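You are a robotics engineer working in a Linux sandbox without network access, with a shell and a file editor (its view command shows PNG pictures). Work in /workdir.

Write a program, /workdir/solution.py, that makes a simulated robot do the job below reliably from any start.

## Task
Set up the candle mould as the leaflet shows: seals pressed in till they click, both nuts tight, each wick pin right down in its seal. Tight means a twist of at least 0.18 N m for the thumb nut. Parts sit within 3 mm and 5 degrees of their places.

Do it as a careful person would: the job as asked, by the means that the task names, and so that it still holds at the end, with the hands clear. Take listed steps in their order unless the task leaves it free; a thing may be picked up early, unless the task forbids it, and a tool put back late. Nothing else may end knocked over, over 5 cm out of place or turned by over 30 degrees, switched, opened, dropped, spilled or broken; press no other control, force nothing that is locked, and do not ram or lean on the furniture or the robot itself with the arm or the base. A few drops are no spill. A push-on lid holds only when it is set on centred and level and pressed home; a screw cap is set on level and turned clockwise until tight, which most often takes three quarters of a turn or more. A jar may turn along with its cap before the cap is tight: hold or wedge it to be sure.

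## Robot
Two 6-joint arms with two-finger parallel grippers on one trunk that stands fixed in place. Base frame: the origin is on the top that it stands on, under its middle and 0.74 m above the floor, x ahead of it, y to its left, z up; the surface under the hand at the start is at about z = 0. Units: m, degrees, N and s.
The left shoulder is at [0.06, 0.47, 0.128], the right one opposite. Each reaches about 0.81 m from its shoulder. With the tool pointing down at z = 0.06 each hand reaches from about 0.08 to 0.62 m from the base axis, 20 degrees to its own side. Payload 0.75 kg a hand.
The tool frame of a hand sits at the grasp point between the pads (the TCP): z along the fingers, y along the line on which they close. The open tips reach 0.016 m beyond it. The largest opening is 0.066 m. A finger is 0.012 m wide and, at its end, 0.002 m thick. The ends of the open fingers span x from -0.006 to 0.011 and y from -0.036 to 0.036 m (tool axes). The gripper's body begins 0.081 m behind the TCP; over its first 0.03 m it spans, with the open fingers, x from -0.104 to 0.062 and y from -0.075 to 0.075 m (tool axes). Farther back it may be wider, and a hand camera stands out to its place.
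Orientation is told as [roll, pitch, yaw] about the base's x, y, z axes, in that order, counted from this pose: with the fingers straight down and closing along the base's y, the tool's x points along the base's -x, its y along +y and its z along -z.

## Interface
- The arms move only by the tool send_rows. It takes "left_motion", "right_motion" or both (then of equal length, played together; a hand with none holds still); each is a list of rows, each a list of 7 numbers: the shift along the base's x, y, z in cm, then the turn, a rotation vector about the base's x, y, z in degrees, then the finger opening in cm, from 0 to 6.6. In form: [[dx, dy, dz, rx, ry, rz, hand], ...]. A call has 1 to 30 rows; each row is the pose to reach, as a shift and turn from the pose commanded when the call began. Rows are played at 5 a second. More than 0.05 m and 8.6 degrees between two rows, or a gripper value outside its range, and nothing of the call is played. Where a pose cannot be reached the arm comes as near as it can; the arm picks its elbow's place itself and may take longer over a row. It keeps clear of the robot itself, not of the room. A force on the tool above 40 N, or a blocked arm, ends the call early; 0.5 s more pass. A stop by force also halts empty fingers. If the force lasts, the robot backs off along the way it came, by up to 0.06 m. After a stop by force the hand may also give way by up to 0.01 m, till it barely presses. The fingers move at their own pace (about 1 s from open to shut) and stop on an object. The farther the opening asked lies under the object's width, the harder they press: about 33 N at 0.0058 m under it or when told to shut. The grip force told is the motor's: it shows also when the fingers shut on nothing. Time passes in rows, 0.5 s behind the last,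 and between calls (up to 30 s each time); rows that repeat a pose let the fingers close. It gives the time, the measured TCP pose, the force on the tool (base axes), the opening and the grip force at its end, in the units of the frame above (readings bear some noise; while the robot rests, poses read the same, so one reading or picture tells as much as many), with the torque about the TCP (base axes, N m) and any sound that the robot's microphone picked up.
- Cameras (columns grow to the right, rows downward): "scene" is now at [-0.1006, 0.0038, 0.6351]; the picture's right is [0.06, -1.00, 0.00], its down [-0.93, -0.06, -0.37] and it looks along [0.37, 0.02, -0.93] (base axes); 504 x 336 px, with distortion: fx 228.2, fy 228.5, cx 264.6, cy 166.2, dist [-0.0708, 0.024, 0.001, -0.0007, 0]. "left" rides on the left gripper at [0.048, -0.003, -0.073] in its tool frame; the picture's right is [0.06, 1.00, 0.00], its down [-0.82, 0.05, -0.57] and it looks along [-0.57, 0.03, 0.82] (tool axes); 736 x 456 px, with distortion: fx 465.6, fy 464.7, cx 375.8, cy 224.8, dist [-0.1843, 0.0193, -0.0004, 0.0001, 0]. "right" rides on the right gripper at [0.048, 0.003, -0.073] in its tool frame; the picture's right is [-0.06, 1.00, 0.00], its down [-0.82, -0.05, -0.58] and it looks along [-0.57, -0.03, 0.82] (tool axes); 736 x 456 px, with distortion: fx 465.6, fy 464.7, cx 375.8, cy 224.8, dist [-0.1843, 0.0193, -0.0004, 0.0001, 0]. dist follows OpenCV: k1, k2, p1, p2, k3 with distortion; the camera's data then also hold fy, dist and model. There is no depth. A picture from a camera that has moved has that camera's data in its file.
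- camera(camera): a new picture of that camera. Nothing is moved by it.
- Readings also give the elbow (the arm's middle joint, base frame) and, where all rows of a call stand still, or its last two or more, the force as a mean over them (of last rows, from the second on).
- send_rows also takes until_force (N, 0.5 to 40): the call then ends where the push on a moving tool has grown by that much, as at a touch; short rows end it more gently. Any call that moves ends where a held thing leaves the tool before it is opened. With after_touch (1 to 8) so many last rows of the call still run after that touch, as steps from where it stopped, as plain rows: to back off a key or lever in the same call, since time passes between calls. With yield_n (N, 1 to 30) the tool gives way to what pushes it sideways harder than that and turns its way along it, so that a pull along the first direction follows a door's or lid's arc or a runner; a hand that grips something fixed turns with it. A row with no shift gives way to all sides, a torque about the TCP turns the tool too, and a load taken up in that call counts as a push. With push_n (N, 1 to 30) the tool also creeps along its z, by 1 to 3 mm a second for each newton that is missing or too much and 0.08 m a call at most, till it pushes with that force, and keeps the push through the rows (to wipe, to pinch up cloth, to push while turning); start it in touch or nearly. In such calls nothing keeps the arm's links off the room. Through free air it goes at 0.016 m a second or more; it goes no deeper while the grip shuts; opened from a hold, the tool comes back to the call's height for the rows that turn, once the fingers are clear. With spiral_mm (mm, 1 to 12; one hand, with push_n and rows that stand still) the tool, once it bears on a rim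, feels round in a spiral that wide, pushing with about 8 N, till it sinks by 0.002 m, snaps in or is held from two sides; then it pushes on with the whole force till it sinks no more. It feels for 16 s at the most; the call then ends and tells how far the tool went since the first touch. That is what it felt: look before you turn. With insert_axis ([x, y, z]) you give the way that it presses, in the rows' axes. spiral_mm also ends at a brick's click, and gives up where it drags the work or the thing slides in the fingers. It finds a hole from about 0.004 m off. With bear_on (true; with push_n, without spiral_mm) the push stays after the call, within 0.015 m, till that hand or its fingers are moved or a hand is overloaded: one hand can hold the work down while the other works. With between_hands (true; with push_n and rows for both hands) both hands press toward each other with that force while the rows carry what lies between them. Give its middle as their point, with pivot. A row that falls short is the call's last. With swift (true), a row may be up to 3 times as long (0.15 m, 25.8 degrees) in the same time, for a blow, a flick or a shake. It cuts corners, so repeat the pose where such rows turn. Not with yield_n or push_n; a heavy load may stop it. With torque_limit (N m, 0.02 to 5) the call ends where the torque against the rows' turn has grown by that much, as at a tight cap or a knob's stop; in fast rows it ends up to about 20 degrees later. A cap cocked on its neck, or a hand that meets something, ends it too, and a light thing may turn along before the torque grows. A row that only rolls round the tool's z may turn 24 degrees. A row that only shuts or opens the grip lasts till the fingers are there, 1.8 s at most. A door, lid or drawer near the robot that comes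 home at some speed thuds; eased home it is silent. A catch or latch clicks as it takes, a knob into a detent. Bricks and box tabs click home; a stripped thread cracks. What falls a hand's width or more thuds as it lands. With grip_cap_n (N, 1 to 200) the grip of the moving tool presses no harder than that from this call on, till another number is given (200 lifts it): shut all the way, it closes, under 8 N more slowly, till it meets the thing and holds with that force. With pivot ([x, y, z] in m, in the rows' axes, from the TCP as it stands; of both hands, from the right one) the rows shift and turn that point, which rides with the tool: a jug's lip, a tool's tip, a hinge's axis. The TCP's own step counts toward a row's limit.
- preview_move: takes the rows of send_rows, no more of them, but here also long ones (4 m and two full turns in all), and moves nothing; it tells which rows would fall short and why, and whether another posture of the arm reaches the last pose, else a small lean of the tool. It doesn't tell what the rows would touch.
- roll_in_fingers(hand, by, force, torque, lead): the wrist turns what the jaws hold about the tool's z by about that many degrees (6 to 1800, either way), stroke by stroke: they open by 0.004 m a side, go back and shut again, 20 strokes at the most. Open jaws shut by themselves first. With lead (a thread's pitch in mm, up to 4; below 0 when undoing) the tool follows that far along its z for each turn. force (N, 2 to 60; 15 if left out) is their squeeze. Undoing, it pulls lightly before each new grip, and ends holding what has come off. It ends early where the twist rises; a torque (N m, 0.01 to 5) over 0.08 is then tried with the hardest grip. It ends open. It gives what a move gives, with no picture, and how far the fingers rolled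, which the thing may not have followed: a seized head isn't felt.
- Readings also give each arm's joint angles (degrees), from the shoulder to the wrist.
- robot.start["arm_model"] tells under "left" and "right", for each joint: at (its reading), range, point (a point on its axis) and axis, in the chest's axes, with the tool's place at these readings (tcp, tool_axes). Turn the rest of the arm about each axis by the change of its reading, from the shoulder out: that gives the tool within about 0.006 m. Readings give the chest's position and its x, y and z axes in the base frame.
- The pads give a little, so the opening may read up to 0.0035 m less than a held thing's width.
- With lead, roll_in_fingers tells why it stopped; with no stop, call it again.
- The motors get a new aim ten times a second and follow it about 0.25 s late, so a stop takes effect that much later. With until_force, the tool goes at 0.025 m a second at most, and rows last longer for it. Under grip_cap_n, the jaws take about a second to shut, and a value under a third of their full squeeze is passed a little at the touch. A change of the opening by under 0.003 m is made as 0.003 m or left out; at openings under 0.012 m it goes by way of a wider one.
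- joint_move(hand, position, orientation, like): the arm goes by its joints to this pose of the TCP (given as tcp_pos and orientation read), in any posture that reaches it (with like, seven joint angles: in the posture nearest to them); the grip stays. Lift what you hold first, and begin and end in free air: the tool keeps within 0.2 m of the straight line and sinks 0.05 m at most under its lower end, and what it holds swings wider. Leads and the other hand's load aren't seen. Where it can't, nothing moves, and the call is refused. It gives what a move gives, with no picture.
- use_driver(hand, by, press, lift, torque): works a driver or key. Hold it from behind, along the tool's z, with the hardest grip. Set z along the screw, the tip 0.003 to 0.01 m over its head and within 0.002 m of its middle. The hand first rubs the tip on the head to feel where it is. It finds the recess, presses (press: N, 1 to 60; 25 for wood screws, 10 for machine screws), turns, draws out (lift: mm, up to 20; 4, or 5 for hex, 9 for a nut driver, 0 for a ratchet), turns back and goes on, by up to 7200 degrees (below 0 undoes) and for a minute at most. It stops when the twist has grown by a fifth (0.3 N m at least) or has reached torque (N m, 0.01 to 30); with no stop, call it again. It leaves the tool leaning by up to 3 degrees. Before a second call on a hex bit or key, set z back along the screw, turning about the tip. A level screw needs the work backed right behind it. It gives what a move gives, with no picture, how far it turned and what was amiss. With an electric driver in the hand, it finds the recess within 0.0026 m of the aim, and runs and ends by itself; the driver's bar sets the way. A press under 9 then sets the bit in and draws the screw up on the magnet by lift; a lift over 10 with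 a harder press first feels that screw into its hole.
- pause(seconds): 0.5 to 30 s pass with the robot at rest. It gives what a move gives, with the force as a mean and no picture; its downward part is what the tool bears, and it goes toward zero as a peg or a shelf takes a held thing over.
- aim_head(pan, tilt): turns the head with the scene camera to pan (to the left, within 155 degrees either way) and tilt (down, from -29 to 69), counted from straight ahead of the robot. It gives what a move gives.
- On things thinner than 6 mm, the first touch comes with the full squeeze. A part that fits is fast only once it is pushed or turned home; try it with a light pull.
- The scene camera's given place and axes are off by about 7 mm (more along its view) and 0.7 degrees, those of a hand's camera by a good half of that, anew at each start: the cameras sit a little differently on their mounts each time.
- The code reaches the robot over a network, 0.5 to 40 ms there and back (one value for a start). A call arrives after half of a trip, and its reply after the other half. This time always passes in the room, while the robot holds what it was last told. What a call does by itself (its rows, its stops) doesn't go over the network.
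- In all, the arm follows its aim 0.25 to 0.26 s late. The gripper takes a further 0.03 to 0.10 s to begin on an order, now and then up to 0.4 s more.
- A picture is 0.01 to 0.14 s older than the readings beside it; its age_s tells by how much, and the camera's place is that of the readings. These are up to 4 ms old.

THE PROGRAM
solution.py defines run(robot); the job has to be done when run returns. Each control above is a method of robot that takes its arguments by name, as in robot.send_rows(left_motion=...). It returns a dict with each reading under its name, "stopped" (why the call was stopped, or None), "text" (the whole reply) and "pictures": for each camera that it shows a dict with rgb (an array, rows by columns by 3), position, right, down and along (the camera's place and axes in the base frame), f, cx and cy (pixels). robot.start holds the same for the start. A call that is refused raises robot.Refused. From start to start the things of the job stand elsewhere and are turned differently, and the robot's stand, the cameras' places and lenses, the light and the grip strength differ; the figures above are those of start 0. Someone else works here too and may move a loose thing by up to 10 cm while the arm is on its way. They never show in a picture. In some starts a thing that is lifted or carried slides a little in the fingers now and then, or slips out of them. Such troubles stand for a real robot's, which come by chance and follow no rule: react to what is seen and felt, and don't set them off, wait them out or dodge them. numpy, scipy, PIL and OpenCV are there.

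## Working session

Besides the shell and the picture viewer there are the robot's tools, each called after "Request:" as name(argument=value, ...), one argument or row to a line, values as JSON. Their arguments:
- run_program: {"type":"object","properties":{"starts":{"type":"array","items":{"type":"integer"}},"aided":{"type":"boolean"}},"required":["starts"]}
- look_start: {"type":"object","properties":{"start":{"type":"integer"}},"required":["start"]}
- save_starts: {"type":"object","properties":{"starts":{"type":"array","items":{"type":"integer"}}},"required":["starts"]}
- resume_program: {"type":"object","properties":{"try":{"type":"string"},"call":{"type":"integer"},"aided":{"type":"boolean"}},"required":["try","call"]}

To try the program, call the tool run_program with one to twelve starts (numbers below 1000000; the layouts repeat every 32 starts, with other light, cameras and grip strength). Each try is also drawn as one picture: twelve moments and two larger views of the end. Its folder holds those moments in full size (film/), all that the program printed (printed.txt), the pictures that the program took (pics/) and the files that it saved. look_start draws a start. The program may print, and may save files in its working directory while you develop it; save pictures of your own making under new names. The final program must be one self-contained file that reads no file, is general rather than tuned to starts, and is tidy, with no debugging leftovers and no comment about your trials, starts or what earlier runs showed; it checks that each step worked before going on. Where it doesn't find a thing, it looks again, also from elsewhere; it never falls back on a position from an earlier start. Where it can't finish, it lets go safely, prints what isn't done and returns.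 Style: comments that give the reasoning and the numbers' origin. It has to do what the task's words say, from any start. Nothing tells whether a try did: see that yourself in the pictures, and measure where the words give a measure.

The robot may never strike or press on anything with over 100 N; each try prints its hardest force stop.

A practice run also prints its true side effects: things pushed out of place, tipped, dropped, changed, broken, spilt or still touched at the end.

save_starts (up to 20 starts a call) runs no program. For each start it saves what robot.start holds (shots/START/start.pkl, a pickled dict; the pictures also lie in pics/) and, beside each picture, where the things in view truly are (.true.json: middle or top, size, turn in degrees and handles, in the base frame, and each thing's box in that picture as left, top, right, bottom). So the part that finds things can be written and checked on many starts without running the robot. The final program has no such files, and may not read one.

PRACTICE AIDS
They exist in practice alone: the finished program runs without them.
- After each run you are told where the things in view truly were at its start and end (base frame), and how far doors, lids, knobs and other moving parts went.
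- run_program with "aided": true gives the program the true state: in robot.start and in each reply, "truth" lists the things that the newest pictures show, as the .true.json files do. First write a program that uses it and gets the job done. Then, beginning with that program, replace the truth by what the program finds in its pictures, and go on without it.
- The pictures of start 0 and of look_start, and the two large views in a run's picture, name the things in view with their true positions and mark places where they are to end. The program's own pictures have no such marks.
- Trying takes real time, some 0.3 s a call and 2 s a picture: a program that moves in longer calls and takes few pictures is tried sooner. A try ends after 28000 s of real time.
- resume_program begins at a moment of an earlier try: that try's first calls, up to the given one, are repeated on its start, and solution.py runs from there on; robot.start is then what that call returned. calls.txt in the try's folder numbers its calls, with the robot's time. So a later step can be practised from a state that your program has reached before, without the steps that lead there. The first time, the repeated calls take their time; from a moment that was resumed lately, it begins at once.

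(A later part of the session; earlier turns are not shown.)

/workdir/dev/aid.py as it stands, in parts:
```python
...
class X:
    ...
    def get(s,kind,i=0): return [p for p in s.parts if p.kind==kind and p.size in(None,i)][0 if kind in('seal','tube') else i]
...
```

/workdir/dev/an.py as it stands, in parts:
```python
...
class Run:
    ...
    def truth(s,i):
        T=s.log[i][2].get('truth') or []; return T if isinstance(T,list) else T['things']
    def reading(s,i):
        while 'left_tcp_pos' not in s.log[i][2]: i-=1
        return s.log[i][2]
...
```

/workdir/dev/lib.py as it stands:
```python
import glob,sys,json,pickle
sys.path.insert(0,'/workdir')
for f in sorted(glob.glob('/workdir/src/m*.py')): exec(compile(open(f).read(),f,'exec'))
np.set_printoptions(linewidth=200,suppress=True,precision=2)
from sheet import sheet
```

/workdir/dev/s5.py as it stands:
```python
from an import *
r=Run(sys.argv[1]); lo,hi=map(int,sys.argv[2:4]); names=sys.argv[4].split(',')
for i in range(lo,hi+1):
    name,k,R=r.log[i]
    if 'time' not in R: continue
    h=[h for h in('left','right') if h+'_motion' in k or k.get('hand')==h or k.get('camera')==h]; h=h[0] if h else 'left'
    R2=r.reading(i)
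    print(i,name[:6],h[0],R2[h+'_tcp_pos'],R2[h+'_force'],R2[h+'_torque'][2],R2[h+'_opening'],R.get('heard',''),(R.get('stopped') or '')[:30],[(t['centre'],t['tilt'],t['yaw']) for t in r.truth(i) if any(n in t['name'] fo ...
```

```bash
cd /workdir/dev; python3 an.py 027_start7 240 400 settle | cut -c1-700; python3 s5.py 027_start7 316 345 nut,bridge,pan,base | cut -c1-330; echo; python3 s5.py 027_start12 373 391 nut,bridge,pan,base| cut -c1-330
```

```text
== 250 483s plan nut cost 1.3 True right 0 [ 0.31 -0.03  0.15]
252 509s measure nut flip 0 sup 0.79 n 75 moved (-0.5 -0.9 1.2|-0.0 -0.0 -0.0) err [-0.2 -0.9  1.2] tilt 0.0/0
255 514s grip nut short 1.1 F 33
258 520s grasp sup 0.70 n 52 (0.4 -0.4 0.1|0.3 0.3 0.0) err [-0.9 -1.2  1.3] tilt 0.8/0
258 520s grasp sup 0.71 n 52 (0.5 -0.4 -0.1|0.0 1.1 0.0) err [-0.9 -1.3  1.5] tilt 1.5/0
258 520s local sup 0.66 n 72 (0.3 1.5 0.6|0.0 -0.0 -0.1)
263 529s stage 0 (0.2 -1.2 -1.7|-0.3 0.2 -0.1) [2.7, 5.9, 15.3] 
264 532s first [-1.3  -5.66 -2.67] [-0.41, 0.07, 0.04]
266 535s pull [-0.1   0.1  -0.09] [10.5, 19.6, -4.6]
276 551s stroke True z 147.5 turn 308 [-0.09, -0.22, 0.06] 0.0269
285 568s stroke True z 146.4 turn 308 [-0.4, -0.02, 0.02] 0.0268
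293 582s stroke True z 145.4 turn 308 [-0.18, 0.02, 0.07] 0.0262
302 599s stroke True z 144.3 turn 308 [-0.01, 0.26, 0.07] 0.0262
309 613s stroke True z 143.2 turn 308 [0.28, -0.03, 0.03] 0.0263
315 625s stroke True z 142.2 turn 307 [0.21, 0.05, 0.03] 0.0262
321 636s stroke True z 141.1 turn 307 [0.18, 0.0, 0.09] 0.0267
329 650s stroke False z 140.8 turn 76 [0.31, -0.27, -0.08] 0.0269
330 651s wrench -78 0.09; 331 652s wrench -76 0.09; 332 653s wrench -74 0.10; 333 654s wrench -73 0.12; 334 655s wrench -70 0.10; 335 656s wrench -69 0.13; 336 656s wrench -67 0.13; 337 657s wrench -65 0.15; 338 658s wrench -63 0.13; 339 659s wrench -60 0.10; 340 660s wrench -59 0.09; 341 661s wrench -56 0.13; 342 662s wrench -55 0.10; 343 663s wrench -53 0.16; 344 664s wrench -50 0.08; 345 665s wrench -48 0.12; 346 666s wrench -46 0.14; 347 667s wrench -45 0.12; 348 668s wrench -43 0.11; 349 668s wrench -41 0.12; 350 669s wrench -38 0.09; 351 670s wrench -37 0.27; 352 671s wrench -35 0.24; 353 672s wrench -33 0.18; 354 673s wrench -30 0.10; 367 697s mould (-0.2 1.0 1.0|0.0 0.2 -0.0) sup 0.6
367 697s seated nut sup 0.72 n 62 (0.3 0.9 -1.2|-0.0 -0.0 -0.0)
367 697s trouble the nut does not sit right
== 370 701s plan nut cost 7.6 True right 0 [ 0.31 -0.03  0.15]
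372 705s measure nut flip 0 sup 0.58 n 75 moved (1.0 -1.7 4.2|-0.0 -0.0 -0.0) err [ 0.1 -2.   4. ] tilt 0.0/0
378 715s grip nut short 1.7 F 33
379 717s trouble the right arm was stopped
385 727s find missing ['nut'] hints []
388 736s find missing ['nut'] hints []
392 747s find missing ['nut'] hints []
396 757s find missing ['nut'] hints []
398 764s find missing ['nut'] hints []
316 send_r r [0.3088, -0.0294, 0.1617] [-1.3, -3.8, -2.2] 0.04 0.0362   [([0.306, 0.07, 0.112], 0, -90.0), ([0.306, 0.069, 0.131], 0, -90.0), ([0.442, -0.035, 0.008], 0, -1.0), ([0.307, -0.028, 0.148], 0, -83.0), ([0.306, 0.07, 0.076], 0, -90.0)]
317 send_r r [0.3086, -0.0291, 0.1618] [-1.1, -3.0, -1.2] -0.03 0.0362   [([0.306, 0.07, 0.112], 0, -90.0), ([0.306, 0.069, 0.131], 0, -90.0), ([0.442, -0.035, 0.008], 0, -1.0), ([0.307, -0.028, 0.148], 0, -83.0), ([0.306, 0.07, 0.076], 0, -90.0)]
318 send_r r [0.3088, -0.0295, 0.1615] [-0.7, -2.1, -1.6] 0.01 0.0362   [([0.306, 0.07, 0.112], 0, -90.0), ([0.306, 0.069, 0.131], 0, -90.0), ([0.442, -0.035, 0.008], 0, -1.0), ([0.307, -0.028, 0.148], 0, -83.0), ([0.306, 0.07, 0.076], 0, -90.0)]
319 send_r r [0.3104, -0.0312, 0.1615] [-5.1, -11.0, -0.5] -0.05 0.0268   [([0.306, 0.07, 0.112], 0, -90.0), ([0.306, 0.069, 0.131], 0, -90.0), ([0.442, -0.035, 0.008], 0, -1.0), ([0.307, -0.028, 0.148], 0, -81.0), ([0.306, 0.07, 0.076], 0, -90.0)]
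320 send_r r [0.3104, -0.0312, 0.161] [2.3, 3.4, 2.1] 0.03 0.0267   [([0.306, 0.07, 0.112], 0, -90.0), ([0.306, 0.069, 0.131], 0, -90.0), ([0.442, -0.035, 0.008], 0, -1.0), ([0.307, -0.028, 0.147], 0, 126.0), ([0.306, 0.07, 0.076], 0, -90.0)]
321 send_r r [0.3105, -0.031, 0.1605] [-4.2, -9.8, -0.2] 0.09 0.0267 pop  [([0.306, 0.07, 0.112], 0, -89.0), ([0.306, 0.069, 0.131], 0, -90.0), ([0.442, -0.035, 0.008], 0, -1.0), ([0.307, -0.028, 0.147], 0, -27.0), ([0.306, 0.07, 0.076], 0, -90.0)]
322 send_r r [0.3091, -0.0304, 0.1608] [-2.5, -5.9, -0.5] 0.02 0.0357 snap  [([0.306, 0.07, 0.112], 0, -89.0), ([0.306, 0.069, 0.131], 0, -89.0), ([0.442, -0.035, 0.008], 0, -1.0), ([0.307, -0.028, 0.147], 0, -27.0), ([0.306, 0.07, 0.076], 0, -90.0)]
323 send_r r [0.3084, -0.0296, 0.1611] [-3.9, -8.1, -3.6] -0.03 0.0357   [([0.306, 0.07, 0.112], 0, -89.0), ([0.306, 0.069, 0.131], 0, -89.0), ([0.442, -0.035, 0.008], 0, -1.0), ([0.307, -0.028, 0.147], 0, -27.0), ([0.306, 0.07, 0.076], 0, -90.0)]
324 send_r r [0.308, -0.0296, 0.1613] [-4.0, -7.9, -3.4] -0.04 0.0357   [([0.306, 0.07, 0.112], 0, -89.0), ([0.306, 0.069, 0.131], 0, -89.0), ([0.442, -0.035, 0.008], 0, -1.0), ([0.307, -0.028, 0.147], 0, -27.0), ([0.306, 0.07, 0.076], 0, -90.0)]
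325 send_r r [0.3086, -0.0307, 0.1559] [-0.1, -0.2, -1.0] 0.0 0.0357   [([0.306, 0.07, 0.112], 0, -89.0), ([0.306, 0.069, 0.131], 0, -89.0), ([0.442, -0.035, 0.008], 0, -1.0), ([0.307, -0.028, 0.147], 0, -27.0), ([0.306, 0.07, 0.076], 0, -90.0)]
326 send_r r [0.3093, -0.0309, 0.1581] [-3.8, -8.1, -4.4] 0.04 0.0357   [([0.306, 0.07, 0.112], 0, -89.0), ([0.306, 0.069, 0.131], 0, -89.0), ([0.442, -0.035, 0.008], 0, -1.0), ([0.307, -0.028, 0.147], 0, -27.0), ([0.306, 0.07, 0.076], 0, -90.0)]
327 send_r r [0.309, -0.029, 0.1594] [-0.7, -0.8, -0.6] 0.01 0.0357   [([0.306, 0.07, 0.112], 0, -89.0), ([0.306, 0.069, 0.131], 0, -89.0), ([0.442, -0.035, 0.008], 0, -1.0), ([0.307, -0.028, 0.147], 0, -27.0), ([0.306, 0.07, 0.076], 0, -90.0)]
328 send_r r [0.3101, -0.0315, 0.1599] [-8.6, -18.7, -2.4] 0.03 0.0269   [([0.306, 0.07, 0.112], 0, -89.0), ([0.306, 0.069, 0.131], 0, -89.0), ([0.442, -0.035, 0.008], 0, -1.0), ([0.307, -0.028, 0.147], 0, -27.0), ([0.306, 0.07, 0.076], 0, -90.0)]
329 send_r r [0.31, -0.0306, 0.1595] [-2.1, -5.4, -0.5] -0.08 0.0269  stopped in row 4 (right hand): [([0.306, 0.07, 0.113], 1, -90.0), ([0.306, 0.069, 0.132], 1, -90.0), ([0.442, -0.035, 0.008], 0, -1.0), ([0.307, -0.028, 0.147], 0, -102.0), ([0.306, 0.07, 0.076], 0, -90.0)]
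330 send_r r [0.31, -0.0306, 0.1595] [-7.1, -13.4, -2.2] 0.09 0.0269   [([0.306, 0.07, 0.113], 1, -90.0), ([0.306, 0.069, 0.132], 1, -90.0), ([0.442, -0.035, 0.008], 0, -1.0), ([0.307, -0.028, 0.147], 0, -103.0), ([0.306, 0.07, 0.076], 0, -90.0)]
331 send_r r [0.31, -0.0307, 0.1595] [7.2, 12.7, 5.3] 0.09 0.0269   [([0.306, 0.07, 0.113], 1, -90.0), ([0.306, 0.069, 0.132], 1, -90.0), ([0.442, -0.035, 0.008], 0, -1.0), ([0.307, -0.028, 0.147], 0, -105.0), ([0.306, 0.07, 0.076], 0, -90.0)]
332 send_r r [0.31, -0.0306, 0.1595] [-7.3, -13.8, -3.0] 0.1 0.0269   [([0.306, 0.07, 0.113], 1, -90.0), ([0.306, 0.069, 0.132], 1, -90.0), ([0.442, -0.035, 0.008], 0, -1.0), ([0.307, -0.028, 0.147], 0, -107.0), ([0.306, 0.07, 0.076], 0, -90.0)]
333 send_r r [0.31, -0.0306, 0.1595] [-5.9, -14.2, -3.6] 0.12 0.0269   [([0.306, 0.07, 0.113], 1, -90.0), ([0.306, 0.069, 0.132], 1, -90.0), ([0.442, -0.035, 0.008], 0, -1.0), ([0.307, -0.028, 0.147], 0, -109.0), ([0.306, 0.07, 0.076], 0, -90.0)]
334 send_r r [0.31, -0.0305, 0.1595] [-6.3, -11.3, -2.7] 0.1 0.0269   [([0.306, 0.07, 0.113], 1, -90.0), ([0.306, 0.069, 0.132], 1, -90.0), ([0.442, -0.035, 0.008], 0, -1.0), ([0.307, -0.028, 0.147], 0, -111.0), ([0.306, 0.07, 0.076], 0, -90.0)]
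335 send_r r [0.31, -0.0305, 0.1595] [-4.5, -8.7, 0.4] 0.13 0.0269   [([0.306, 0.07, 0.113], 1, -90.0), ([0.306, 0.069, 0.132], 1, -90.0), ([0.442, -0.035, 0.008], 0, -1.0), ([0.307, -0.028, 0.147], 0, -112.0), ([0.306, 0.07, 0.076], 0, -90.0)]
336 send_r r [0.31, -0.0305, 0.1595] [-7.7, -13.4, -2.1] 0.13 0.0269   [([0.306, 0.07, 0.113], 1, -90.0), ([0.306, 0.069, 0.132], 1, -90.0), ([0.442, -0.035, 0.008], 0, -1.0), ([0.307, -0.028, 0.147], 0, -114.0), ([0.306, 0.07, 0.076], 0, -90.0)]
337 send_r r [0.3101, -0.0305, 0.1595] [-4.4, -9.3, -0.6] 0.15 0.0269   [([0.306, 0.07, 0.113], 1, -90.0), ([0.306, 0.069, 0.132], 1, -90.0), ([0.442, -0.035, 0.008], 0, -1.0), ([0.307, -0.028, 0.147], 0, -116.0), ([0.306, 0.07, 0.076], 0, -90.0)]
338 send_r r [0.3101, -0.0305, 0.1595] [2.1, 2.7, 1.2] 0.13 0.0269   [([0.306, 0.07, 0.113], 1, -90.0), ([0.306, 0.069, 0.132], 1, -90.0), ([0.442, -0.035, 0.008], 0, -1.0), ([0.306, -0.028, 0.147], 0, -118.0), ([0.306, 0.07, 0.076], 0, -90.0)]
339 send_r r [0.3101, -0.0305, 0.1595] [-4.5, -10.0, 0.1] 0.1 0.0269   [([0.306, 0.07, 0.113], 1, -90.0), ([0.306, 0.069, 0.132], 1, -90.0), ([0.442, -0.035, 0.008], 0, -1.0), ([0.306, -0.028, 0.147], 0, -120.0), ([0.306, 0.07, 0.076], 0, -90.0)]
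340 send_r r [0.3101, -0.0305, 0.1595] [-4.1, -9.5, -0.4] 0.09 0.0269   [([0.306, 0.07, 0.113], 1, -90.0), ([0.306, 0.069, 0.132], 1, -90.0), ([0.442, -0.035, 0.008], 0, -1.0), ([0.306, -0.028, 0.147], 0, -122.0), ([0.306, 0.07, 0.076], 0, -90.0)]
341 send_r r [0.3101, -0.0305, 0.1595] [1.9, 0.4, -0.3] 0.13 0.0269   [([0.306, 0.07, 0.113], 1, -90.0), ([0.306, 0.069, 0.132], 1, -90.0), ([0.442, -0.035, 0.008], 0, -1.0), ([0.306, -0.028, 0.147], 0, -124.0), ([0.306, 0.07, 0.076], 0, -90.0)]
342 send_r r [0.3101, -0.0305, 0.1595] [-5.5, -9.8, -0.2] 0.1 0.0269   [([0.306, 0.07, 0.113], 1, -90.0), ([0.306, 0.069, 0.132], 1, -90.0), ([0.442, -0.035, 0.008], 0, -1.0), ([0.306, -0.028, 0.147], 0, -126.0), ([0.306, 0.07, 0.076], 0, -90.0)]
343 send_r r [0.3101, -0.0304, 0.1595] [-7.0, -14.3, -3.6] 0.16 0.0269   [([0.306, 0.07, 0.113], 1, -90.0), ([0.306, 0.069, 0.132], 1, -90.0), ([0.442, -0.035, 0.008], 0, -1.0), ([0.306, -0.028, 0.147], 0, -128.0), ([0.306, 0.07, 0.076], 0, -90.0)]
344 send_r r [0.3102, -0.0304, 0.1595] [-1.9, -3.9, 0.1] 0.08 0.0269   [([0.306, 0.07, 0.113], 1, -90.0), ([0.306, 0.069, 0.132], 1, -90.0), ([0.442, -0.035, 0.008], 0, -1.0), ([0.306, -0.028, 0.147], 0, -130.0), ([0.306, 0.07, 0.076], 0, -90.0)]
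345 send_r r [0.3102, -0.0304, 0.1595] [-4.7, -9.7, -1.1] 0.12 0.0269   [([0.306, 0.07, 0.113], 1, -90.0), ([0.306, 0.069, 0.132], 1, -90.0), ([0.442, -0.035, 0.008], 0, -1.0), ([0.306, -0.028, 0.147], 0, -132.0), ([0.306, 0.07, 0.076], 0, -90.0)]

373 send_r r [0.2971, -0.1232, 0.1644] [2.7, 5.4, -0.3] 0.03 0.036   [([0.305, -0.031, 0.113], 1, -90.0), ([0.305, -0.031, 0.132], 1, -90.0), ([0.304, -0.128, 0.147], 0, -145.0), ([0.537, -0.264, 0.008], 0, -35.0), ([0.305, -0.03, 0.076], 0, -90.0)]
374 send_r r [0.2968, -0.124, 0.1641] [2.0, 4.1, -0.5] -0.01 0.036   [([0.305, -0.031, 0.113], 1, -90.0), ([0.305, -0.031, 0.132], 1, -90.0), ([0.304, -0.128, 0.147], 0, -145.0), ([0.537, -0.264, 0.008], 0, -35.0), ([0.305, -0.03, 0.076], 0, -90.0)]
375 send_r r [0.297, -0.124, 0.164] [2.4, 3.2, 0.2] -0.01 0.036   [([0.305, -0.031, 0.113], 1, -90.0), ([0.305, -0.031, 0.132], 1, -90.0), ([0.304, -0.128, 0.147], 0, -145.0), ([0.537, -0.264, 0.008], 0, -35.0), ([0.305, -0.03, 0.076], 0, -90.0)]
376 send_r r [0.2957, -0.1222, 0.1631] [-6.6, -9.4, -4.2] -0.03 0.036   [([0.305, -0.031, 0.113], 1, -90.0), ([0.305, -0.031, 0.132], 1, -90.0), ([0.304, -0.128, 0.147], 0, -145.0), ([0.537, -0.264, 0.008], 0, -35.0), ([0.305, -0.03, 0.076], 0, -90.0)]
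377 send_r r [0.297, -0.1234, 0.1638] [-3.3, -4.5, 0.3] 0.01 0.036   [([0.305, -0.031, 0.113], 1, -90.0), ([0.305, -0.031, 0.132], 1, -90.0), ([0.304, -0.128, 0.147], 0, -145.0), ([0.537, -0.264, 0.008], 0, -35.0), ([0.305, -0.03, 0.076], 0, -90.0)]
378 send_r r [0.2967, -0.123, 0.1638] [-3.0, -2.9, 1.2] 0.07 0.0268   [([0.304, -0.031, 0.113], 1, -90.0), ([0.305, -0.031, 0.132], 1, -90.0), ([0.304, -0.128, 0.147], 0, -145.0), ([0.537, -0.264, 0.008], 0, -35.0), ([0.305, -0.03, 0.076], 0, -90.0)]
379 send_r r [0.2976, -0.1245, 0.1633] [0.1, -0.6, 3.0] -0.05 0.0268  stopped in row 7 (right hand): [([0.304, -0.031, 0.113], 1, -90.0), ([0.305, -0.031, 0.132], 1, -90.0), ([0.304, -0.128, 0.146], 0, 120.0), ([0.537, -0.264, 0.008], 0, -35.0), ([0.305, -0.03, 0.076], 0, -90.0)]
380 send_r r [0.2976, -0.1244, 0.1633] [0.6, 0.2, 3.2] 0.08 0.0268   [([0.304, -0.031, 0.113], 1, -90.0), ([0.305, -0.031, 0.132], 1, -90.0), ([0.304, -0.128, 0.146], 0, 120.0), ([0.537, -0.264, 0.008], 0, -35.0), ([0.305, -0.03, 0.076], 0, -90.0)]
381 send_r r [0.2975, -0.1244, 0.1633] [2.6, 1.6, 5.0] 0.07 0.0268   [([0.304, -0.031, 0.113], 1, -90.0), ([0.305, -0.031, 0.132], 1, -90.0), ([0.304, -0.128, 0.146], 0, 118.0), ([0.537, -0.264, 0.008], 0, -35.0), ([0.305, -0.03, 0.076], 0, -90.0)]
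382 send_r r [0.2974, -0.1244, 0.1633] [3.0, 1.4, 5.3] 0.1 0.0268   [([0.304, -0.031, 0.113], 1, -90.0), ([0.305, -0.031, 0.132], 1, -90.0), ([0.304, -0.128, 0.146], 0, 115.0), ([0.537, -0.264, 0.008], 0, -35.0), ([0.305, -0.03, 0.076], 0, -90.0)]
383 send_r r [0.2973, -0.1244, 0.1633] [2.7, 1.3, 5.7] 0.14 0.0268   [([0.305, -0.031, 0.113], 1, -90.0), ([0.305, -0.031, 0.132], 1, -90.0), ([0.304, -0.128, 0.146], 0, 114.0), ([0.537, -0.264, 0.008], 0, -35.0), ([0.305, -0.03, 0.076], 0, -90.0)]
384 send_r r [0.2973, -0.1244, 0.1633] [2.8, 1.5, 6.4] 0.12 0.0268   [([0.305, -0.031, 0.113], 1, -90.0), ([0.305, -0.031, 0.132], 1, -90.0), ([0.304, -0.128, 0.146], 0, 111.0), ([0.537, -0.264, 0.008], 0, -35.0), ([0.305, -0.03, 0.076], 0, -90.0)]
385 send_r r [0.2971, -0.1244, 0.1632] [-0.8, -3.6, 1.1] 0.11 0.0268   [([0.305, -0.031, 0.113], 1, -90.0), ([0.305, -0.031, 0.132], 1, -90.0), ([0.304, -0.128, 0.146], 0, 110.0), ([0.537, -0.264, 0.008], 0, -35.0), ([0.305, -0.03, 0.076], 0, -90.0)]
386 send_r r [0.2971, -0.1244, 0.1632] [3.3, 1.6, 6.2] 0.35 0.0268   [([0.304, -0.031, 0.113], 1, -90.0), ([0.305, -0.031, 0.132], 1, -90.0), ([0.304, -0.128, 0.146], 0, 109.0), ([0.537, -0.264, 0.008], 0, -35.0), ([0.305, -0.03, 0.076], 0, -90.0)]
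387 send_r r [0.2971, -0.1244, 0.1632] [1.1, 1.2, 6.4] 0.0 0.0268   [([0.304, -0.031, 0.113], 1, -90.0), ([0.305, -0.031, 0.132], 1, -90.0), ([0.304, -0.128, 0.146], 0, 109.0), ([0.537, -0.264, 0.008], 0, -35.0), ([0.305, -0.03, 0.076], 0, -90.0)]
388 send_r r [0.2981, -0.1233, 0.1631] [0.6, 0.2, 1.9] 0.06 0.0356   [([0.304, -0.031, 0.113], 1, -90.0), ([0.305, -0.031, 0.132], 1, -90.0), ([0.304, -0.128, 0.146], 0, 109.0), ([0.537, -0.264, 0.008], 0, -35.0), ([0.305, -0.03, 0.076], 0, -90.0)]
389 send_r r [0.2998, -0.1202, 0.1795] [0.8, 1.6, -6.6] -0.05 0.0356   [([0.304, -0.031, 0.113], 1, -90.0), ([0.305, -0.031, 0.132], 1, -90.0), ([0.304, -0.128, 0.146], 0, 109.0), ([0.537, -0.264, 0.008], 0, -35.0), ([0.305, -0.03, 0.076], 0, -90.0)]
390 send_r r [0.213, -0.0838, 0.2801] [1.6, 1.2, -6.7] 0.06 0.0656   [([0.304, -0.031, 0.113], 1, -90.0), ([0.305, -0.031, 0.132], 1, -90.0), ([0.304, -0.128, 0.146], 0, 109.0), ([0.537, -0.264, 0.008], 0, -35.0), ([0.305, -0.03, 0.076], 0, -90.0)]
```

```bash
cd /workdir/dev; cat > s5.py <<'E'
from an import *
r=Run(sys.argv[1]); lo,hi=map(int,sys.argv[2:4]); names=sys.argv[4].split(','); last={}
for i in range(lo,hi+1):
    name,k,R=r.log[i]
    if 'time' not in R: continue
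    h=[h for h in('left','right') if h+'_motion' in k or k.get('hand')==h or k.get('camera')==h]; h=h[0] if h else 'left'
    R2=r.reading(i); T=[]
    for j,t in enumerate(r.truth(i)):
        if any(n in t['name'] for n in names):
            s='%s:%d,%d,%d t%d y%d'%(''.join(w[0] for w in t['name'].split()[:-1])+t['name'].split()[-1][:3],*(np.array(t['centre'])*1000).round(),t['tilt'],t['yaw'])
            if last.get((j,t['name']))!=s: T.append(s)
            last[j,t['name']]=s
    print(i,name[:4],h[0],'%.1f %.1f %.1f'%tuple(np.array(R2[h+'_tcp_pos'])*1000),'F %.0f %.0f %.0f'%tuple(R2[h+'_force']),'T%.2f'%R2[h+'_torque'][2],'o%.1f'%(R2[h+'_opening']*1000),R.get('heard','').upper(),'STOP'*bool(R.get('stopped')),' | '.join(T))
E
python3 s5.py 027_start12 456 576 nut,bridge,pan,base,seal,tube
```

```text
456 send l 303.2 66.3 168.1 F 2 -3 -3 T0.04 o26.4   smtub:304,26,69 t0 y76 | mmtub:304,-23,69 t0 y-115 | lmtub:304,-80,68 t0 y-55 | ppan:304,-31,114 t1 y-90 | wbri:305,-31,133 t1 y-90 | ssea:305,26,29 t0 y-4 | msea:305,-23,29 t0 y73 | lsea:304,-80,28 t0 y-140 | tnut:304,-128,146 t0 y109 | tnut:305,68,153 t0 y-43 | mbas:304,-30,76 t0 y-90
457 send l 303.6 67.0 167.8 F 5 -8 -1 T0.06 o26.4   smtub:305,26,69 t0 y76 | mmtub:305,-23,69 t0 y-115 | ppan:304,-31,113 t1 y-90 | wbri:305,-31,132 t1 y-90 | tnut:305,68,152 t0 y163 | mbas:305,-30,76 t0 y-90
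458 send l 303.6 67.1 167.9 F 7 -11 -1 T0.00 o36.0   
459 send l 302.5 69.0 169.3 F -2 3 -5 T0.01 o36.0   
460 send l 301.8 67.0 168.6 F 9 -13 4 T-0.02 o36.0   
461 send l 303.3 66.7 167.8 F 4 -9 1 T0.00 o36.0   
462 send l 303.6 66.7 167.8 F 5 -10 1 T-0.01 o26.4   tnut:305,68,152 t0 y164
463 send l 303.4 67.2 167.2 F 4 -6 0 T0.05 o26.4   tnut:305,68,151 t0 y12
464 send l 304.0 66.8 167.0 F 6 -10 -0 T0.06 o26.4   tnut:305,68,151 t0 y-142
465 send l 303.9 66.8 167.0 F 7 -10 1 T0.03 o36.4   
466 send l 302.9 67.7 167.5 F 1 -1 -4 T0.01 o36.4   
467 send l 302.5 67.2 167.8 F 1 -1 -2 T0.02 o36.4   
468 send l 304.4 67.3 166.3 F 5 -10 3 T0.04 o36.4   
469 send l 304.7 65.7 169.0 F 1 -2 -4 T0.04 o36.4   
470 send l 303.5 66.8 165.9 F 8 -12 3 T0.02 o36.4   
471 send l 303.8 66.9 165.9 F 6 -10 1 T-0.02 o26.8   
472 send l 303.7 67.1 165.5 F -3 6 -4 T0.09 o26.8   tnut:305,68,150 t0 y65
473 send l 303.7 66.8 164.9 F 6 -9 1 T0.04 o26.8 POP  tnut:305,68,150 t0 y-89
474 send l 303.7 66.8 165.0 F 4 -8 2 T0.03 o36.0   
475 send l 304.0 67.9 166.1 F -3 5 -6 T-0.03 o36.0   
476 send l 303.0 67.0 166.4 F 4 -7 2 T-0.02 o36.0   
477 send l 303.8 66.1 166.2 F -6 11 -3 T0.04 o36.0   
478 send l 303.7 66.1 165.7 F -2 5 -1 T0.05 o26.8   
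479 send l 303.3 67.3 165.1 F -6 12 -0 T0.05 o26.8   tnut:305,68,149 t0 y118
480 send l 304.2 66.6 164.6 F 0 0 2 T0.04 o26.8   ppan:304,-31,112 t1 y-90 | wbri:305,-31,131 t1 y-90 | tnut:305,68,149 t0 y-36
481 send l 304.5 65.9 165.5 F -2 5 0 T0.03 o36.0   
482 send l 304.3 66.3 165.5 F -2 3 0 T-0.02 o36.0   
483 send l 304.0 64.7 164.7 F 1 -1 2 T0.00 o36.0   
484 send l 304.0 67.0 163.5 F 2 -5 2 T0.04 o36.0   
485 send l 304.0 66.9 164.5 F -4 6 -3 T0.04 o36.0   
486 send l 304.2 66.1 165.8 F -5 10 -4 T0.03 o36.0   
487 send l 303.8 66.0 166.1 F -5 9 0 T0.02 o26.4   
488 send l 303.4 67.3 165.6 F -6 10 1 T0.10 o26.4   tnut:305,68,148 t0 y170
489 send l 304.6 66.4 165.3 F -5 6 3 T0.19 o26.4   lmtub:304,-80,68 t0 y-56 | ppan:305,-31,112 t0 y-90 | wbri:305,-30,131 t0 y-90 | lsea:304,-80,29 t0 y-140 | tnut:304,-128,147 t0 y109 | tnut:305,68,148 t0 y17
490 send l 304.6 66.5 165.3 F -3 5 -2 T0.04 o36.4   lsea:304,-80,28 t0 y-140 | tnut:304,-128,146 t0 y110
491 send l 304.9 65.9 166.7 F 0 0 2 T0.00 o36.4   
492 send l 304.5 64.9 166.6 F 0 -2 1 T-0.03 o36.4   
493 send l 303.2 66.4 162.2 F -3 4 -2 T0.00 o36.4   
494 send l 303.7 66.6 162.2 F -2 3 0 T0.01 o26.4   
495 send l 303.7 66.7 162.2 F -3 3 0 T-0.08 o26.4  STOP lmtub:304,-80,68 t0 y-55 | ppan:304,-31,112 t0 y-90 | tnut:305,68,148 t0 y12
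496 send l 303.7 66.4 162.2 F -4 4 -0 T0.12 o26.4   tnut:305,68,148 t0 y11
497 send l 303.7 66.4 162.2 F -4 5 0 T0.13 o26.4   lmtub:304,-80,68 t0 y-56 | tnut:305,68,148 t0 y9
498 send l 303.7 66.4 162.2 F -4 5 0 T0.11 o26.4   ppan:305,-31,112 t0 y-90 | tnut:305,68,148 t0 y8
499 send l 303.7 66.4 162.2 F -4 6 0 T0.16 o26.4   tnut:305,68,148 t0 y6
500 send l 303.7 66.4 162.2 F -4 4 1 T0.13 o26.4   tnut:305,68,148 t0 y5
501 send l 303.7 66.4 162.1 F 1 -4 1 T0.12 o26.4   tnut:305,68,148 t0 y2
502 send l 303.7 66.4 162.1 F -3 6 0 T0.14 o26.4   tnut:305,68,148 t0 y1
503 send l 303.8 66.4 162.1 F -4 6 0 T0.16 o26.4   tnut:304,-128,146 t0 y111 | tnut:305,68,148 t0 y-1
504 send l 303.8 66.4 162.1 F -4 6 0 T0.15 o26.4   tnut:305,68,148 t0 y-3
505 send l 303.8 66.4 162.1 F 4 -7 5 T0.15 o26.4   tnut:305,68,148 t0 y-5
506 send l 303.8 66.4 162.1 F -2 2 -1 T0.18 o26.4   tnut:305,68,148 t0 y-6
507 send l 303.8 66.4 162.1 F -4 5 -0 T0.20 o26.4   tnut:305,68,148 t0 y-8
508 send l 303.8 66.4 162.1 F -4 6 0 T0.17 o26.4   tnut:305,68,148 t0 y-10
509 send l 303.8 66.4 162.1 F -1 2 0 T0.18 o26.4   tnut:305,68,148 t0 y-12
510 send l 303.8 66.4 162.1 F -0 1 -1 T0.16 o26.4   tnut:305,68,148 t0 y-14
511 send l 303.8 66.4 162.1 F -2 1 1 T0.18 o26.4   tnut:305,68,148 t0 y-15
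512 send l 303.8 66.4 162.1 F -2 2 -1 T0.17 o26.4   tnut:305,68,148 t0 y-17
513 send l 303.8 66.4 162.1 F -2 2 -1 T0.19 o26.4   tnut:305,68,148 t0 y-19
514 send l 303.8 66.4 162.1 F -2 4 -1 T0.15 o26.4 POP  mmtub:305,-23,68 t0 y-115 | msea:305,-23,28 t0 y73 | tnut:305,68,148 t0 y-21
515 send l 303.8 66.4 162.1 F -2 2 0 T0.08 o26.4 SNAP  tnut:305,68,147 t0 y-24
516 send l 303.8 66.4 162.1 F -2 3 -1 T0.08 o26.4   tnut:305,68,148 t0 y-26
517 send l 303.9 66.4 162.1 F 1 1 -1 T0.06 o26.4   tnut:304,-128,146 t0 y112 | tnut:305,68,147 t0 y-28
518 send l 303.9 66.4 162.1 F -2 2 0 T0.06 o26.4   tnut:305,68,147 t0 y-30
519 send l 303.9 66.4 162.1 F -2 3 1 T0.09 o26.4   tnut:305,68,147 t0 y-32
520 send l 303.9 66.4 162.0 F -1 1 -1 T0.10 o26.4   tnut:305,68,147 t0 y-33
521 send l 303.8 66.3 162.0 F 1 0 0 T-0.03 o26.4   ppan:304,-31,112 t0 y-90
522 send l 303.8 66.3 162.0 F 0 -0 -0 T0.00 o36.4   
523 send l 304.9 66.7 160.9 F 2 -3 1 T-0.03 o36.4   
524 send l 303.5 65.3 171.2 F 9 -13 3 T0.00 o36.4   
525 send l 304.8 66.0 170.4 F 2 -2 4 T0.03 o36.4   
526 send l 303.7 65.3 168.8 F 3 -4 4 T0.03 o36.4   
527 send l 304.0 65.4 168.7 F -3 4 -0 T0.02 o26.4   
528 send l 302.3 65.4 168.3 F 1 -2 1 T-0.15 o26.4  STOP tnut:305,68,147 t0 y-92
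529 send l 302.3 65.3 168.2 F -2 2 0 T0.11 o26.4   
530 send l 302.2 65.4 168.2 F -4 6 -1 T0.16 o26.4   tnut:305,68,147 t0 y-93
531 send l 302.2 65.5 168.1 F -1 1 -0 T0.20 o26.4   ppan:305,-31,112 t0 y-90 | tnut:304,-128,146 t0 y113 | tnut:305,68,147 t0 y-95
532 send l 302.2 65.5 168.1 F -2 5 -4 T0.23 o26.4   ppan:304,-31,112 t0 y-90 | tnut:305,68,147 t0 y-97
533 send l 302.1 65.6 168.1 F -1 0 1 T0.16 o26.4   ppan:305,-31,112 t0 y-90 | tnut:305,68,147 t0 y-99
534 send l 302.1 65.7 168.1 F -0 -1 0 T0.22 o26.4   ppan:304,-31,112 t0 y-90 | tnut:305,68,147 t0 y-101
535 send l 302.2 65.8 168.1 F 2 -4 3 T0.14 o26.4   ppan:305,-31,112 t0 y-90 | tnut:305,68,147 t0 y-103
536 send l 302.1 65.8 168.1 F -2 1 4 T0.17 o26.4 SNAP  tnut:304,-128,147 t0 y113 | tnut:305,68,147 t0 y-105
537 send l 302.1 65.9 168.0 F -1 1 0 T0.17 o26.4 POP  lsea:304,-80,28 t0 y-141 | tnut:304,-128,146 t0 y113 | tnut:305,68,147 t0 y-106
538 send l 302.1 65.9 167.9 F 6 -10 8 T0.17 o26.4   tnut:305,68,147 t0 y-108
539 send l 302.1 66.0 168.1 F -6 7 -2 T0.20 o26.4   tnut:305,68,147 t0 y-110
540 send l 302.1 66.1 168.1 F -1 0 0 T0.20 o26.4   tnut:305,68,147 t0 y-112
541 send l 302.1 66.2 168.1 F -4 4 -1 T0.20 o26.4   tnut:304,-128,146 t0 y114 | tnut:305,68,147 t0 y-114
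542 send l 302.1 66.2 168.0 F -4 8 -1 T0.21 o26.4   tnut:305,68,147 t0 y-116
543 send l 302.1 66.3 168.0 F 3 -4 5 T0.23 o26.4   tnut:305,68,147 t0 y-118
544 send l 302.1 66.4 168.0 F -4 8 -0 T0.19 o26.4   tnut:305,68,147 t0 y-119
545 send l 302.2 66.5 168.0 F -5 8 -1 T0.19 o26.4   tnut:305,68,147 t0 y-122
546 send l 302.2 66.5 168.0 F 1 -3 2 T0.17 o26.4   tnut:305,68,147 t0 y-123
547 send l 302.2 66.8 167.8 F 0 -2 2 T0.21 o26.4   tnut:305,68,147 t0 y-125
548 send l 302.2 66.9 167.8 F 1 -1 2 T0.24 o26.4   tnut:305,68,147 t0 y-127
549 send l 302.2 67.0 167.8 F -4 6 -0 T0.22 o26.4   tnut:305,68,147 t0 y-129
550 send l 302.2 67.0 167.8 F -5 8 1 T0.28 o26.4 SNAP  tnut:304,-128,147 t0 y114 | tnut:305,68,147 t0 y-131
551 send l 302.2 67.1 167.7 F 2 -3 4 T0.22 o26.4 POP  tnut:304,-128,146 t0 y114 | tnut:305,68,147 t0 y-133
552 send l 302.3 67.2 167.7 F -5 7 0 T0.25 o26.4   tnut:305,68,147 t0 y-135
553 send l 302.3 67.2 167.7 F -7 11 -4 T0.24 o26.4   tnut:304,-128,146 t0 y115 | tnut:305,68,147 t0 y-137
554 send l 302.2 67.2 167.7 F -1 3 0 T-0.02 o26.4   tnut:305,68,147 t0 y-136
555 send l 301.6 66.2 167.7 F 2 -2 1 T-0.02 o36.4   
556 send l 303.1 67.0 169.4 F -7 11 -4 T-0.01 o36.4   
557 send l 306.2 67.2 165.8 F 4 -7 5 T0.02 o36.4   
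558 send l 306.1 67.1 165.8 F -1 -1 -1 T-0.01 o36.4   
559 send l 306.0 67.1 165.8 F 2 -2 1 T0.02 o36.4   
560 send l 303.7 65.9 165.9 F 2 -2 2 T-0.02 o26.4   
561 send l 303.5 64.9 165.6 F -1 3 0 T-0.18 o26.4 POP STOP smtub:305,26,68 t0 y76 | ppan:304,-31,112 t0 y-90 | ssea:305,26,28 t0 y-4 | tnut:305,68,147 t0 y-135
562 send l 303.5 64.9 165.6 F -1 0 0 T0.12 o26.4 SNAP  
563 send l 303.5 64.9 165.6 F 2 -2 3 T0.12 o26.4   tnut:305,68,147 t0 y-137
564 send l 303.4 64.9 165.6 F -2 4 0 T0.15 o26.4   ppan:305,-31,112 t0 y-90 | tnut:305,68,147 t0 y-139
565 send l 303.4 64.9 165.6 F -0 -2 1 T0.21 o26.4   tnut:305,68,147 t0 y-140
566 send l 303.3 64.9 165.6 F 2 -5 0 T0.19 o26.4   tnut:305,68,147 t0 y-142
567 send l 303.3 64.9 165.6 F -4 4 -0 T0.20 o26.4   tnut:305,68,147 t0 y-144
568 send l 303.2 64.9 165.6 F 2 -3 -1 T0.20 o26.4   tnut:305,68,147 t0 y-146
569 send l 303.2 64.9 165.6 F -3 4 0 T0.19 o26.4   tnut:305,68,147 t0 y-148
570 send l 303.1 64.9 165.6 F 1 -3 1 T0.29 o26.4   tnut:304,-128,146 t0 y116 | tnut:305,68,147 t0 y-149
571 send l 303.2 64.9 165.6 F 1 -4 2 T0.39 o26.4   
572 send l 303.1 64.9 165.6 F 1 -3 -1 T-0.08 o26.4   
573 send l 303.2 64.9 165.6 F -2 4 -2 T0.01 o36.0   
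574 send l 304.1 63.2 183.4 F 2 -4 -5 T0.03 o36.0   
575 send l 302.6 470.5 330.0 F 8 0 5 T0.01 o36.0   apan:385,-560,44 t2 y0
576 send r 213.3 -84.2 281.1 F -4 -8 -3 T0.03 o66.0   
```

```bash
cd /workdir/dev; python3 s5.py 027_start12 311 372 nut,bridge | grep -E "tnut|wbri|camera"; echo; python3 s5.py 027_start12 429 456 nut,bridge| grep -E "tnut|wbri"; echo;  python3 s5.py 027_start7 258 366 nut,bridge| grep -E "tnut|wbri" | awk 'NR<24||NR>40'
```

```text
312 send r 297.5 -122.8 176.7 F 8 11 2 T-0.07 o26.4   wbri:306,-30,131 t0 y-90 | tnut:305,-127,162 t1 y-27 | tnut:537,-264,8 t0 y-35
313 send r 297.1 -123.6 176.5 F 4 5 -3 T0.03 o26.4   tnut:304,-128,162 t1 y-27
314 send r 297.2 -123.7 178.8 F 0 2 -4 T0.05 o26.4   tnut:304,-128,164 t1 y-27
315 send r 297.5 -124.1 169.2 F 3 2 6 T0.05 o26.4   wbri:305,-30,131 t0 y-90 | tnut:305,-128,155 t0 y-28
316 send r 297.0 -125.1 164.3 F 2 2 4 T0.06 o26.8   tnut:305,-128,154 t0 y-173
326 send r 296.7 -123.2 170.1 F -7 -7 -1 T-0.03 o26.4   tnut:305,-128,154 t0 y-172
327 send r 299.0 -120.8 169.6 F -2 -3 1 T0.03 o26.4   tnut:305,-128,154 t0 y36
328 send r 298.2 -123.3 168.8 F -1 -2 0 T0.04 o26.4   tnut:305,-128,153 t0 y-118
335 send r 296.6 -122.8 169.9 F 9 10 4 T0.04 o26.8   tnut:305,-128,153 t0 y-117
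336 send r 297.7 -120.8 170.1 F 5 8 -2 T0.00 o26.8   wbri:304,-30,131 t1 y-90 | tnut:303,-128,153 t1 y90
337 send r 297.6 -124.1 169.4 F 6 6 1 T0.01 o26.8   wbri:305,-30,131 t0 y-90 | tnut:304,-128,152 t0 y-65
342 send r 295.7 -123.1 169.8 F 4 6 -0 T0.02 o26.8   tnut:304,-128,152 t0 y-64
343 send r 298.2 -121.2 169.4 F 4 7 -1 T0.04 o26.8   tnut:304,-128,151 t0 y142
344 send r 297.3 -123.9 169.1 F 6 8 1 T0.04 o26.8   tnut:304,-128,151 t0 y-13
351 send r 298.1 -121.4 167.9 F 6 8 0 T0.06 o26.4   tnut:304,-128,150 t0 y-169
352 send r 297.4 -123.7 167.2 F 2 2 0 T0.01 o26.4   tnut:304,-128,150 t0 y37
358 send r 297.9 -121.9 166.9 F 4 5 1 T0.01 o26.4   tnut:304,-128,149 t0 y-113
359 send r 297.5 -122.7 166.7 F 7 10 2 T0.05 o26.4   tnut:304,-128,149 t0 y95
364 send r 297.2 -121.2 166.2 F -1 1 -5 T-0.01 o26.4   wbri:304,-30,131 t0 y-90 | tnut:303,-128,148 t0 y-56
365 send r 297.3 -123.1 165.9 F 4 6 1 T0.06 o26.4   wbri:305,-30,131 t0 y-90 | tnut:304,-128,148 t0 y155
371 send r 298.0 -122.1 164.5 F 3 4 -0 T0.01 o26.4   tnut:304,-128,147 t0 y6
372 send r 297.2 -123.0 164.4 F 0 -1 0 T0.06 o26.4   wbri:305,-31,132 t1 y-90 | tnut:304,-128,147 t0 y-145

430 send l 306.3 64.9 175.7 F 10 -16 2 T-0.03 o26.8   wbri:305,-31,132 t1 y-90 | tnut:304,-128,146 t0 y109 | tnut:307,67,162 t0 y-149
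431 send l 304.8 64.5 174.8 F 5 -9 -2 T0.02 o26.8   tnut:305,67,161 t0 y-149
432 send l 306.8 64.8 180.8 F 1 -3 -2 T0.05 o26.8   tnut:307,67,167 t1 y-148
433 send l 304.9 64.2 178.5 F 8 -13 3 T-0.01 o26.8   tnut:305,67,165 t0 y-148
434 send l 304.9 65.4 168.2 F -3 6 5 T-0.04 o26.8   tnut:305,68,155 t0 y-149
435 send l 302.5 67.5 167.3 F -4 6 9 T0.06 o26.8   tnut:305,68,154 t0 y57
442 send l 301.4 67.9 162.0 F 2 -5 4 T-0.04 o34.8   tnut:305,68,154 t0 y60
446 send l 304.0 66.1 171.7 F -5 9 -0 T0.00 o26.8   tnut:305,68,154 t0 y61
447 send l 303.6 67.1 170.9 F -2 2 -1 T0.04 o26.8   tnut:305,68,153 t0 y-93
448 send l 304.3 66.3 170.7 F -3 2 0 T0.05 o26.8   tnut:305,68,153 t0 y112
456 send l 303.2 66.3 168.1 F 2 -3 -3 T0.04 o26.4   wbri:305,-31,133 t1 y-90 | tnut:305,68,153 t0 y-43

259 send r 309.8 -28.2 172.6 F 11 21 4 T-0.02 o26.9   wbri:305,69,131 t0 y-90 | tnut:442,-35,8 t0 y-1 | tnut:305,-26,162 t0 y30
260 send r 309.2 -28.2 174.0 F 7 13 -1 T0.04 o26.9   tnut:305,-26,164 t1 y31
261 send r 310.1 -27.3 174.7 F 6 11 0 T-0.02 o26.9   tnut:306,-25,164 t1 y31
262 send r 310.5 -29.0 171.6 F 10 20 4 T0.04 o26.9   tnut:306,-27,161 t0 y31
263 send r 310.5 -28.9 164.6 F 3 6 15 T-0.06 o26.9   tnut:305,-28,155 t0 y32
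264 send r 309.0 -33.4 163.7 F 0 2 16 T0.04 o26.9   tnut:305,-28,154 t0 y-123
270 send r 308.7 -35.2 160.0 F -6 -13 -5 T0.00 o34.9   tnut:305,-28,154 t0 y-97
271 send r 309.9 -34.7 157.4 F 6 10 4 T-0.03 o35.0   tnut:305,-28,154 t0 y-56
274 send r 309.5 -30.9 166.7 F 9 15 0 T0.02 o26.9   tnut:305,-28,154 t0 y-55
275 send r 308.8 -31.5 166.3 F 3 5 -0 T0.05 o26.9   tnut:305,-28,154 t0 y152
276 send r 309.1 -30.6 165.9 F 1 2 -4 T0.06 o26.9   tnut:305,-28,153 t0 y-2
284 send r 308.7 -31.7 165.6 F -0 -0 0 T0.05 o26.9   tnut:305,-28,153 t0 y-156
285 send r 308.8 -30.4 165.3 F 4 9 1 T0.02 o26.8   tnut:305,-28,152 t0 y50
292 send r 308.8 -31.6 164.3 F -4 -8 -1 T0.05 o26.2   tnut:305,-28,152 t0 y-104
293 send r 309.2 -30.4 164.1 F -0 -0 0 T0.07 o26.2   tnut:305,-28,151 t0 y102
300 send r 311.6 -29.7 162.8 F 2 2 2 T0.03 o26.2   tnut:305,-28,151 t0 y104
301 send r 309.0 -33.1 162.2 F -7 -12 2 T0.05 o26.2   wbri:306,69,131 t0 y-90 | tnut:307,-28,151 t0 y-49
302 send r 310.6 -28.7 161.7 F -0 -0 -0 T0.07 o26.2   tnut:307,-28,150 t0 y158
307 send r 310.8 -31.3 162.6 F 7 11 9 T-0.02 o26.4   tnut:307,-28,150 t0 y162
308 send r 310.2 -31.6 162.4 F -1 -3 1 T0.04 o26.3   tnut:307,-28,149 t0 y9
309 send r 310.6 -30.4 161.7 F -6 -13 -1 T0.03 o26.3   tnut:307,-28,149 t0 y-144
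313 send r 310.9 -31.2 162.7 F 4 6 6 T-0.09 o26.3   tnut:307,-28,149 t0 y-139
314 send r 309.7 -31.9 162.0 F -3 -10 -0 T0.06 o26.3   tnut:307,-28,148 t0 y70
341 send r 310.1 -30.5 159.5 F 2 0 -0 T0.13 o26.9   tnut:306,-28,147 t0 y-124
342 send r 310.1 -30.5 159.5 F -6 -10 -0 T0.10 o26.9   tnut:306,-28,147 t0 y-126
343 send r 310.1 -30.4 159.5 F -7 -14 -4 T0.16 o26.9   tnut:306,-28,147 t0 y-128
344 send r 310.2 -30.4 159.5 F -2 -4 0 T0.08 o26.9   tnut:306,-28,147 t0 y-130
345 send r 310.2 -30.4 159.5 F -5 -10 -1 T0.12 o26.9   tnut:306,-28,147 t0 y-132
346 send r 310.2 -30.4 159.5 F -5 -11 -0 T0.14 o26.9   tnut:306,-28,146 t0 y-134
347 send r 310.2 -30.4 159.5 F -5 -11 -0 T0.12 o26.9   tnut:306,-28,146 t0 y-136
348 send r 310.2 -30.4 159.5 F -3 -5 -0 T0.11 o26.9   tnut:306,-28,146 t0 y-138
349 send r 310.2 -30.4 159.5 F -2 -5 0 T0.12 o26.9   tnut:306,-28,146 t0 y-140
350 send r 310.2 -30.5 159.5 F 6 10 5 T0.09 o26.9   tnut:306,-28,146 t0 y-142
```

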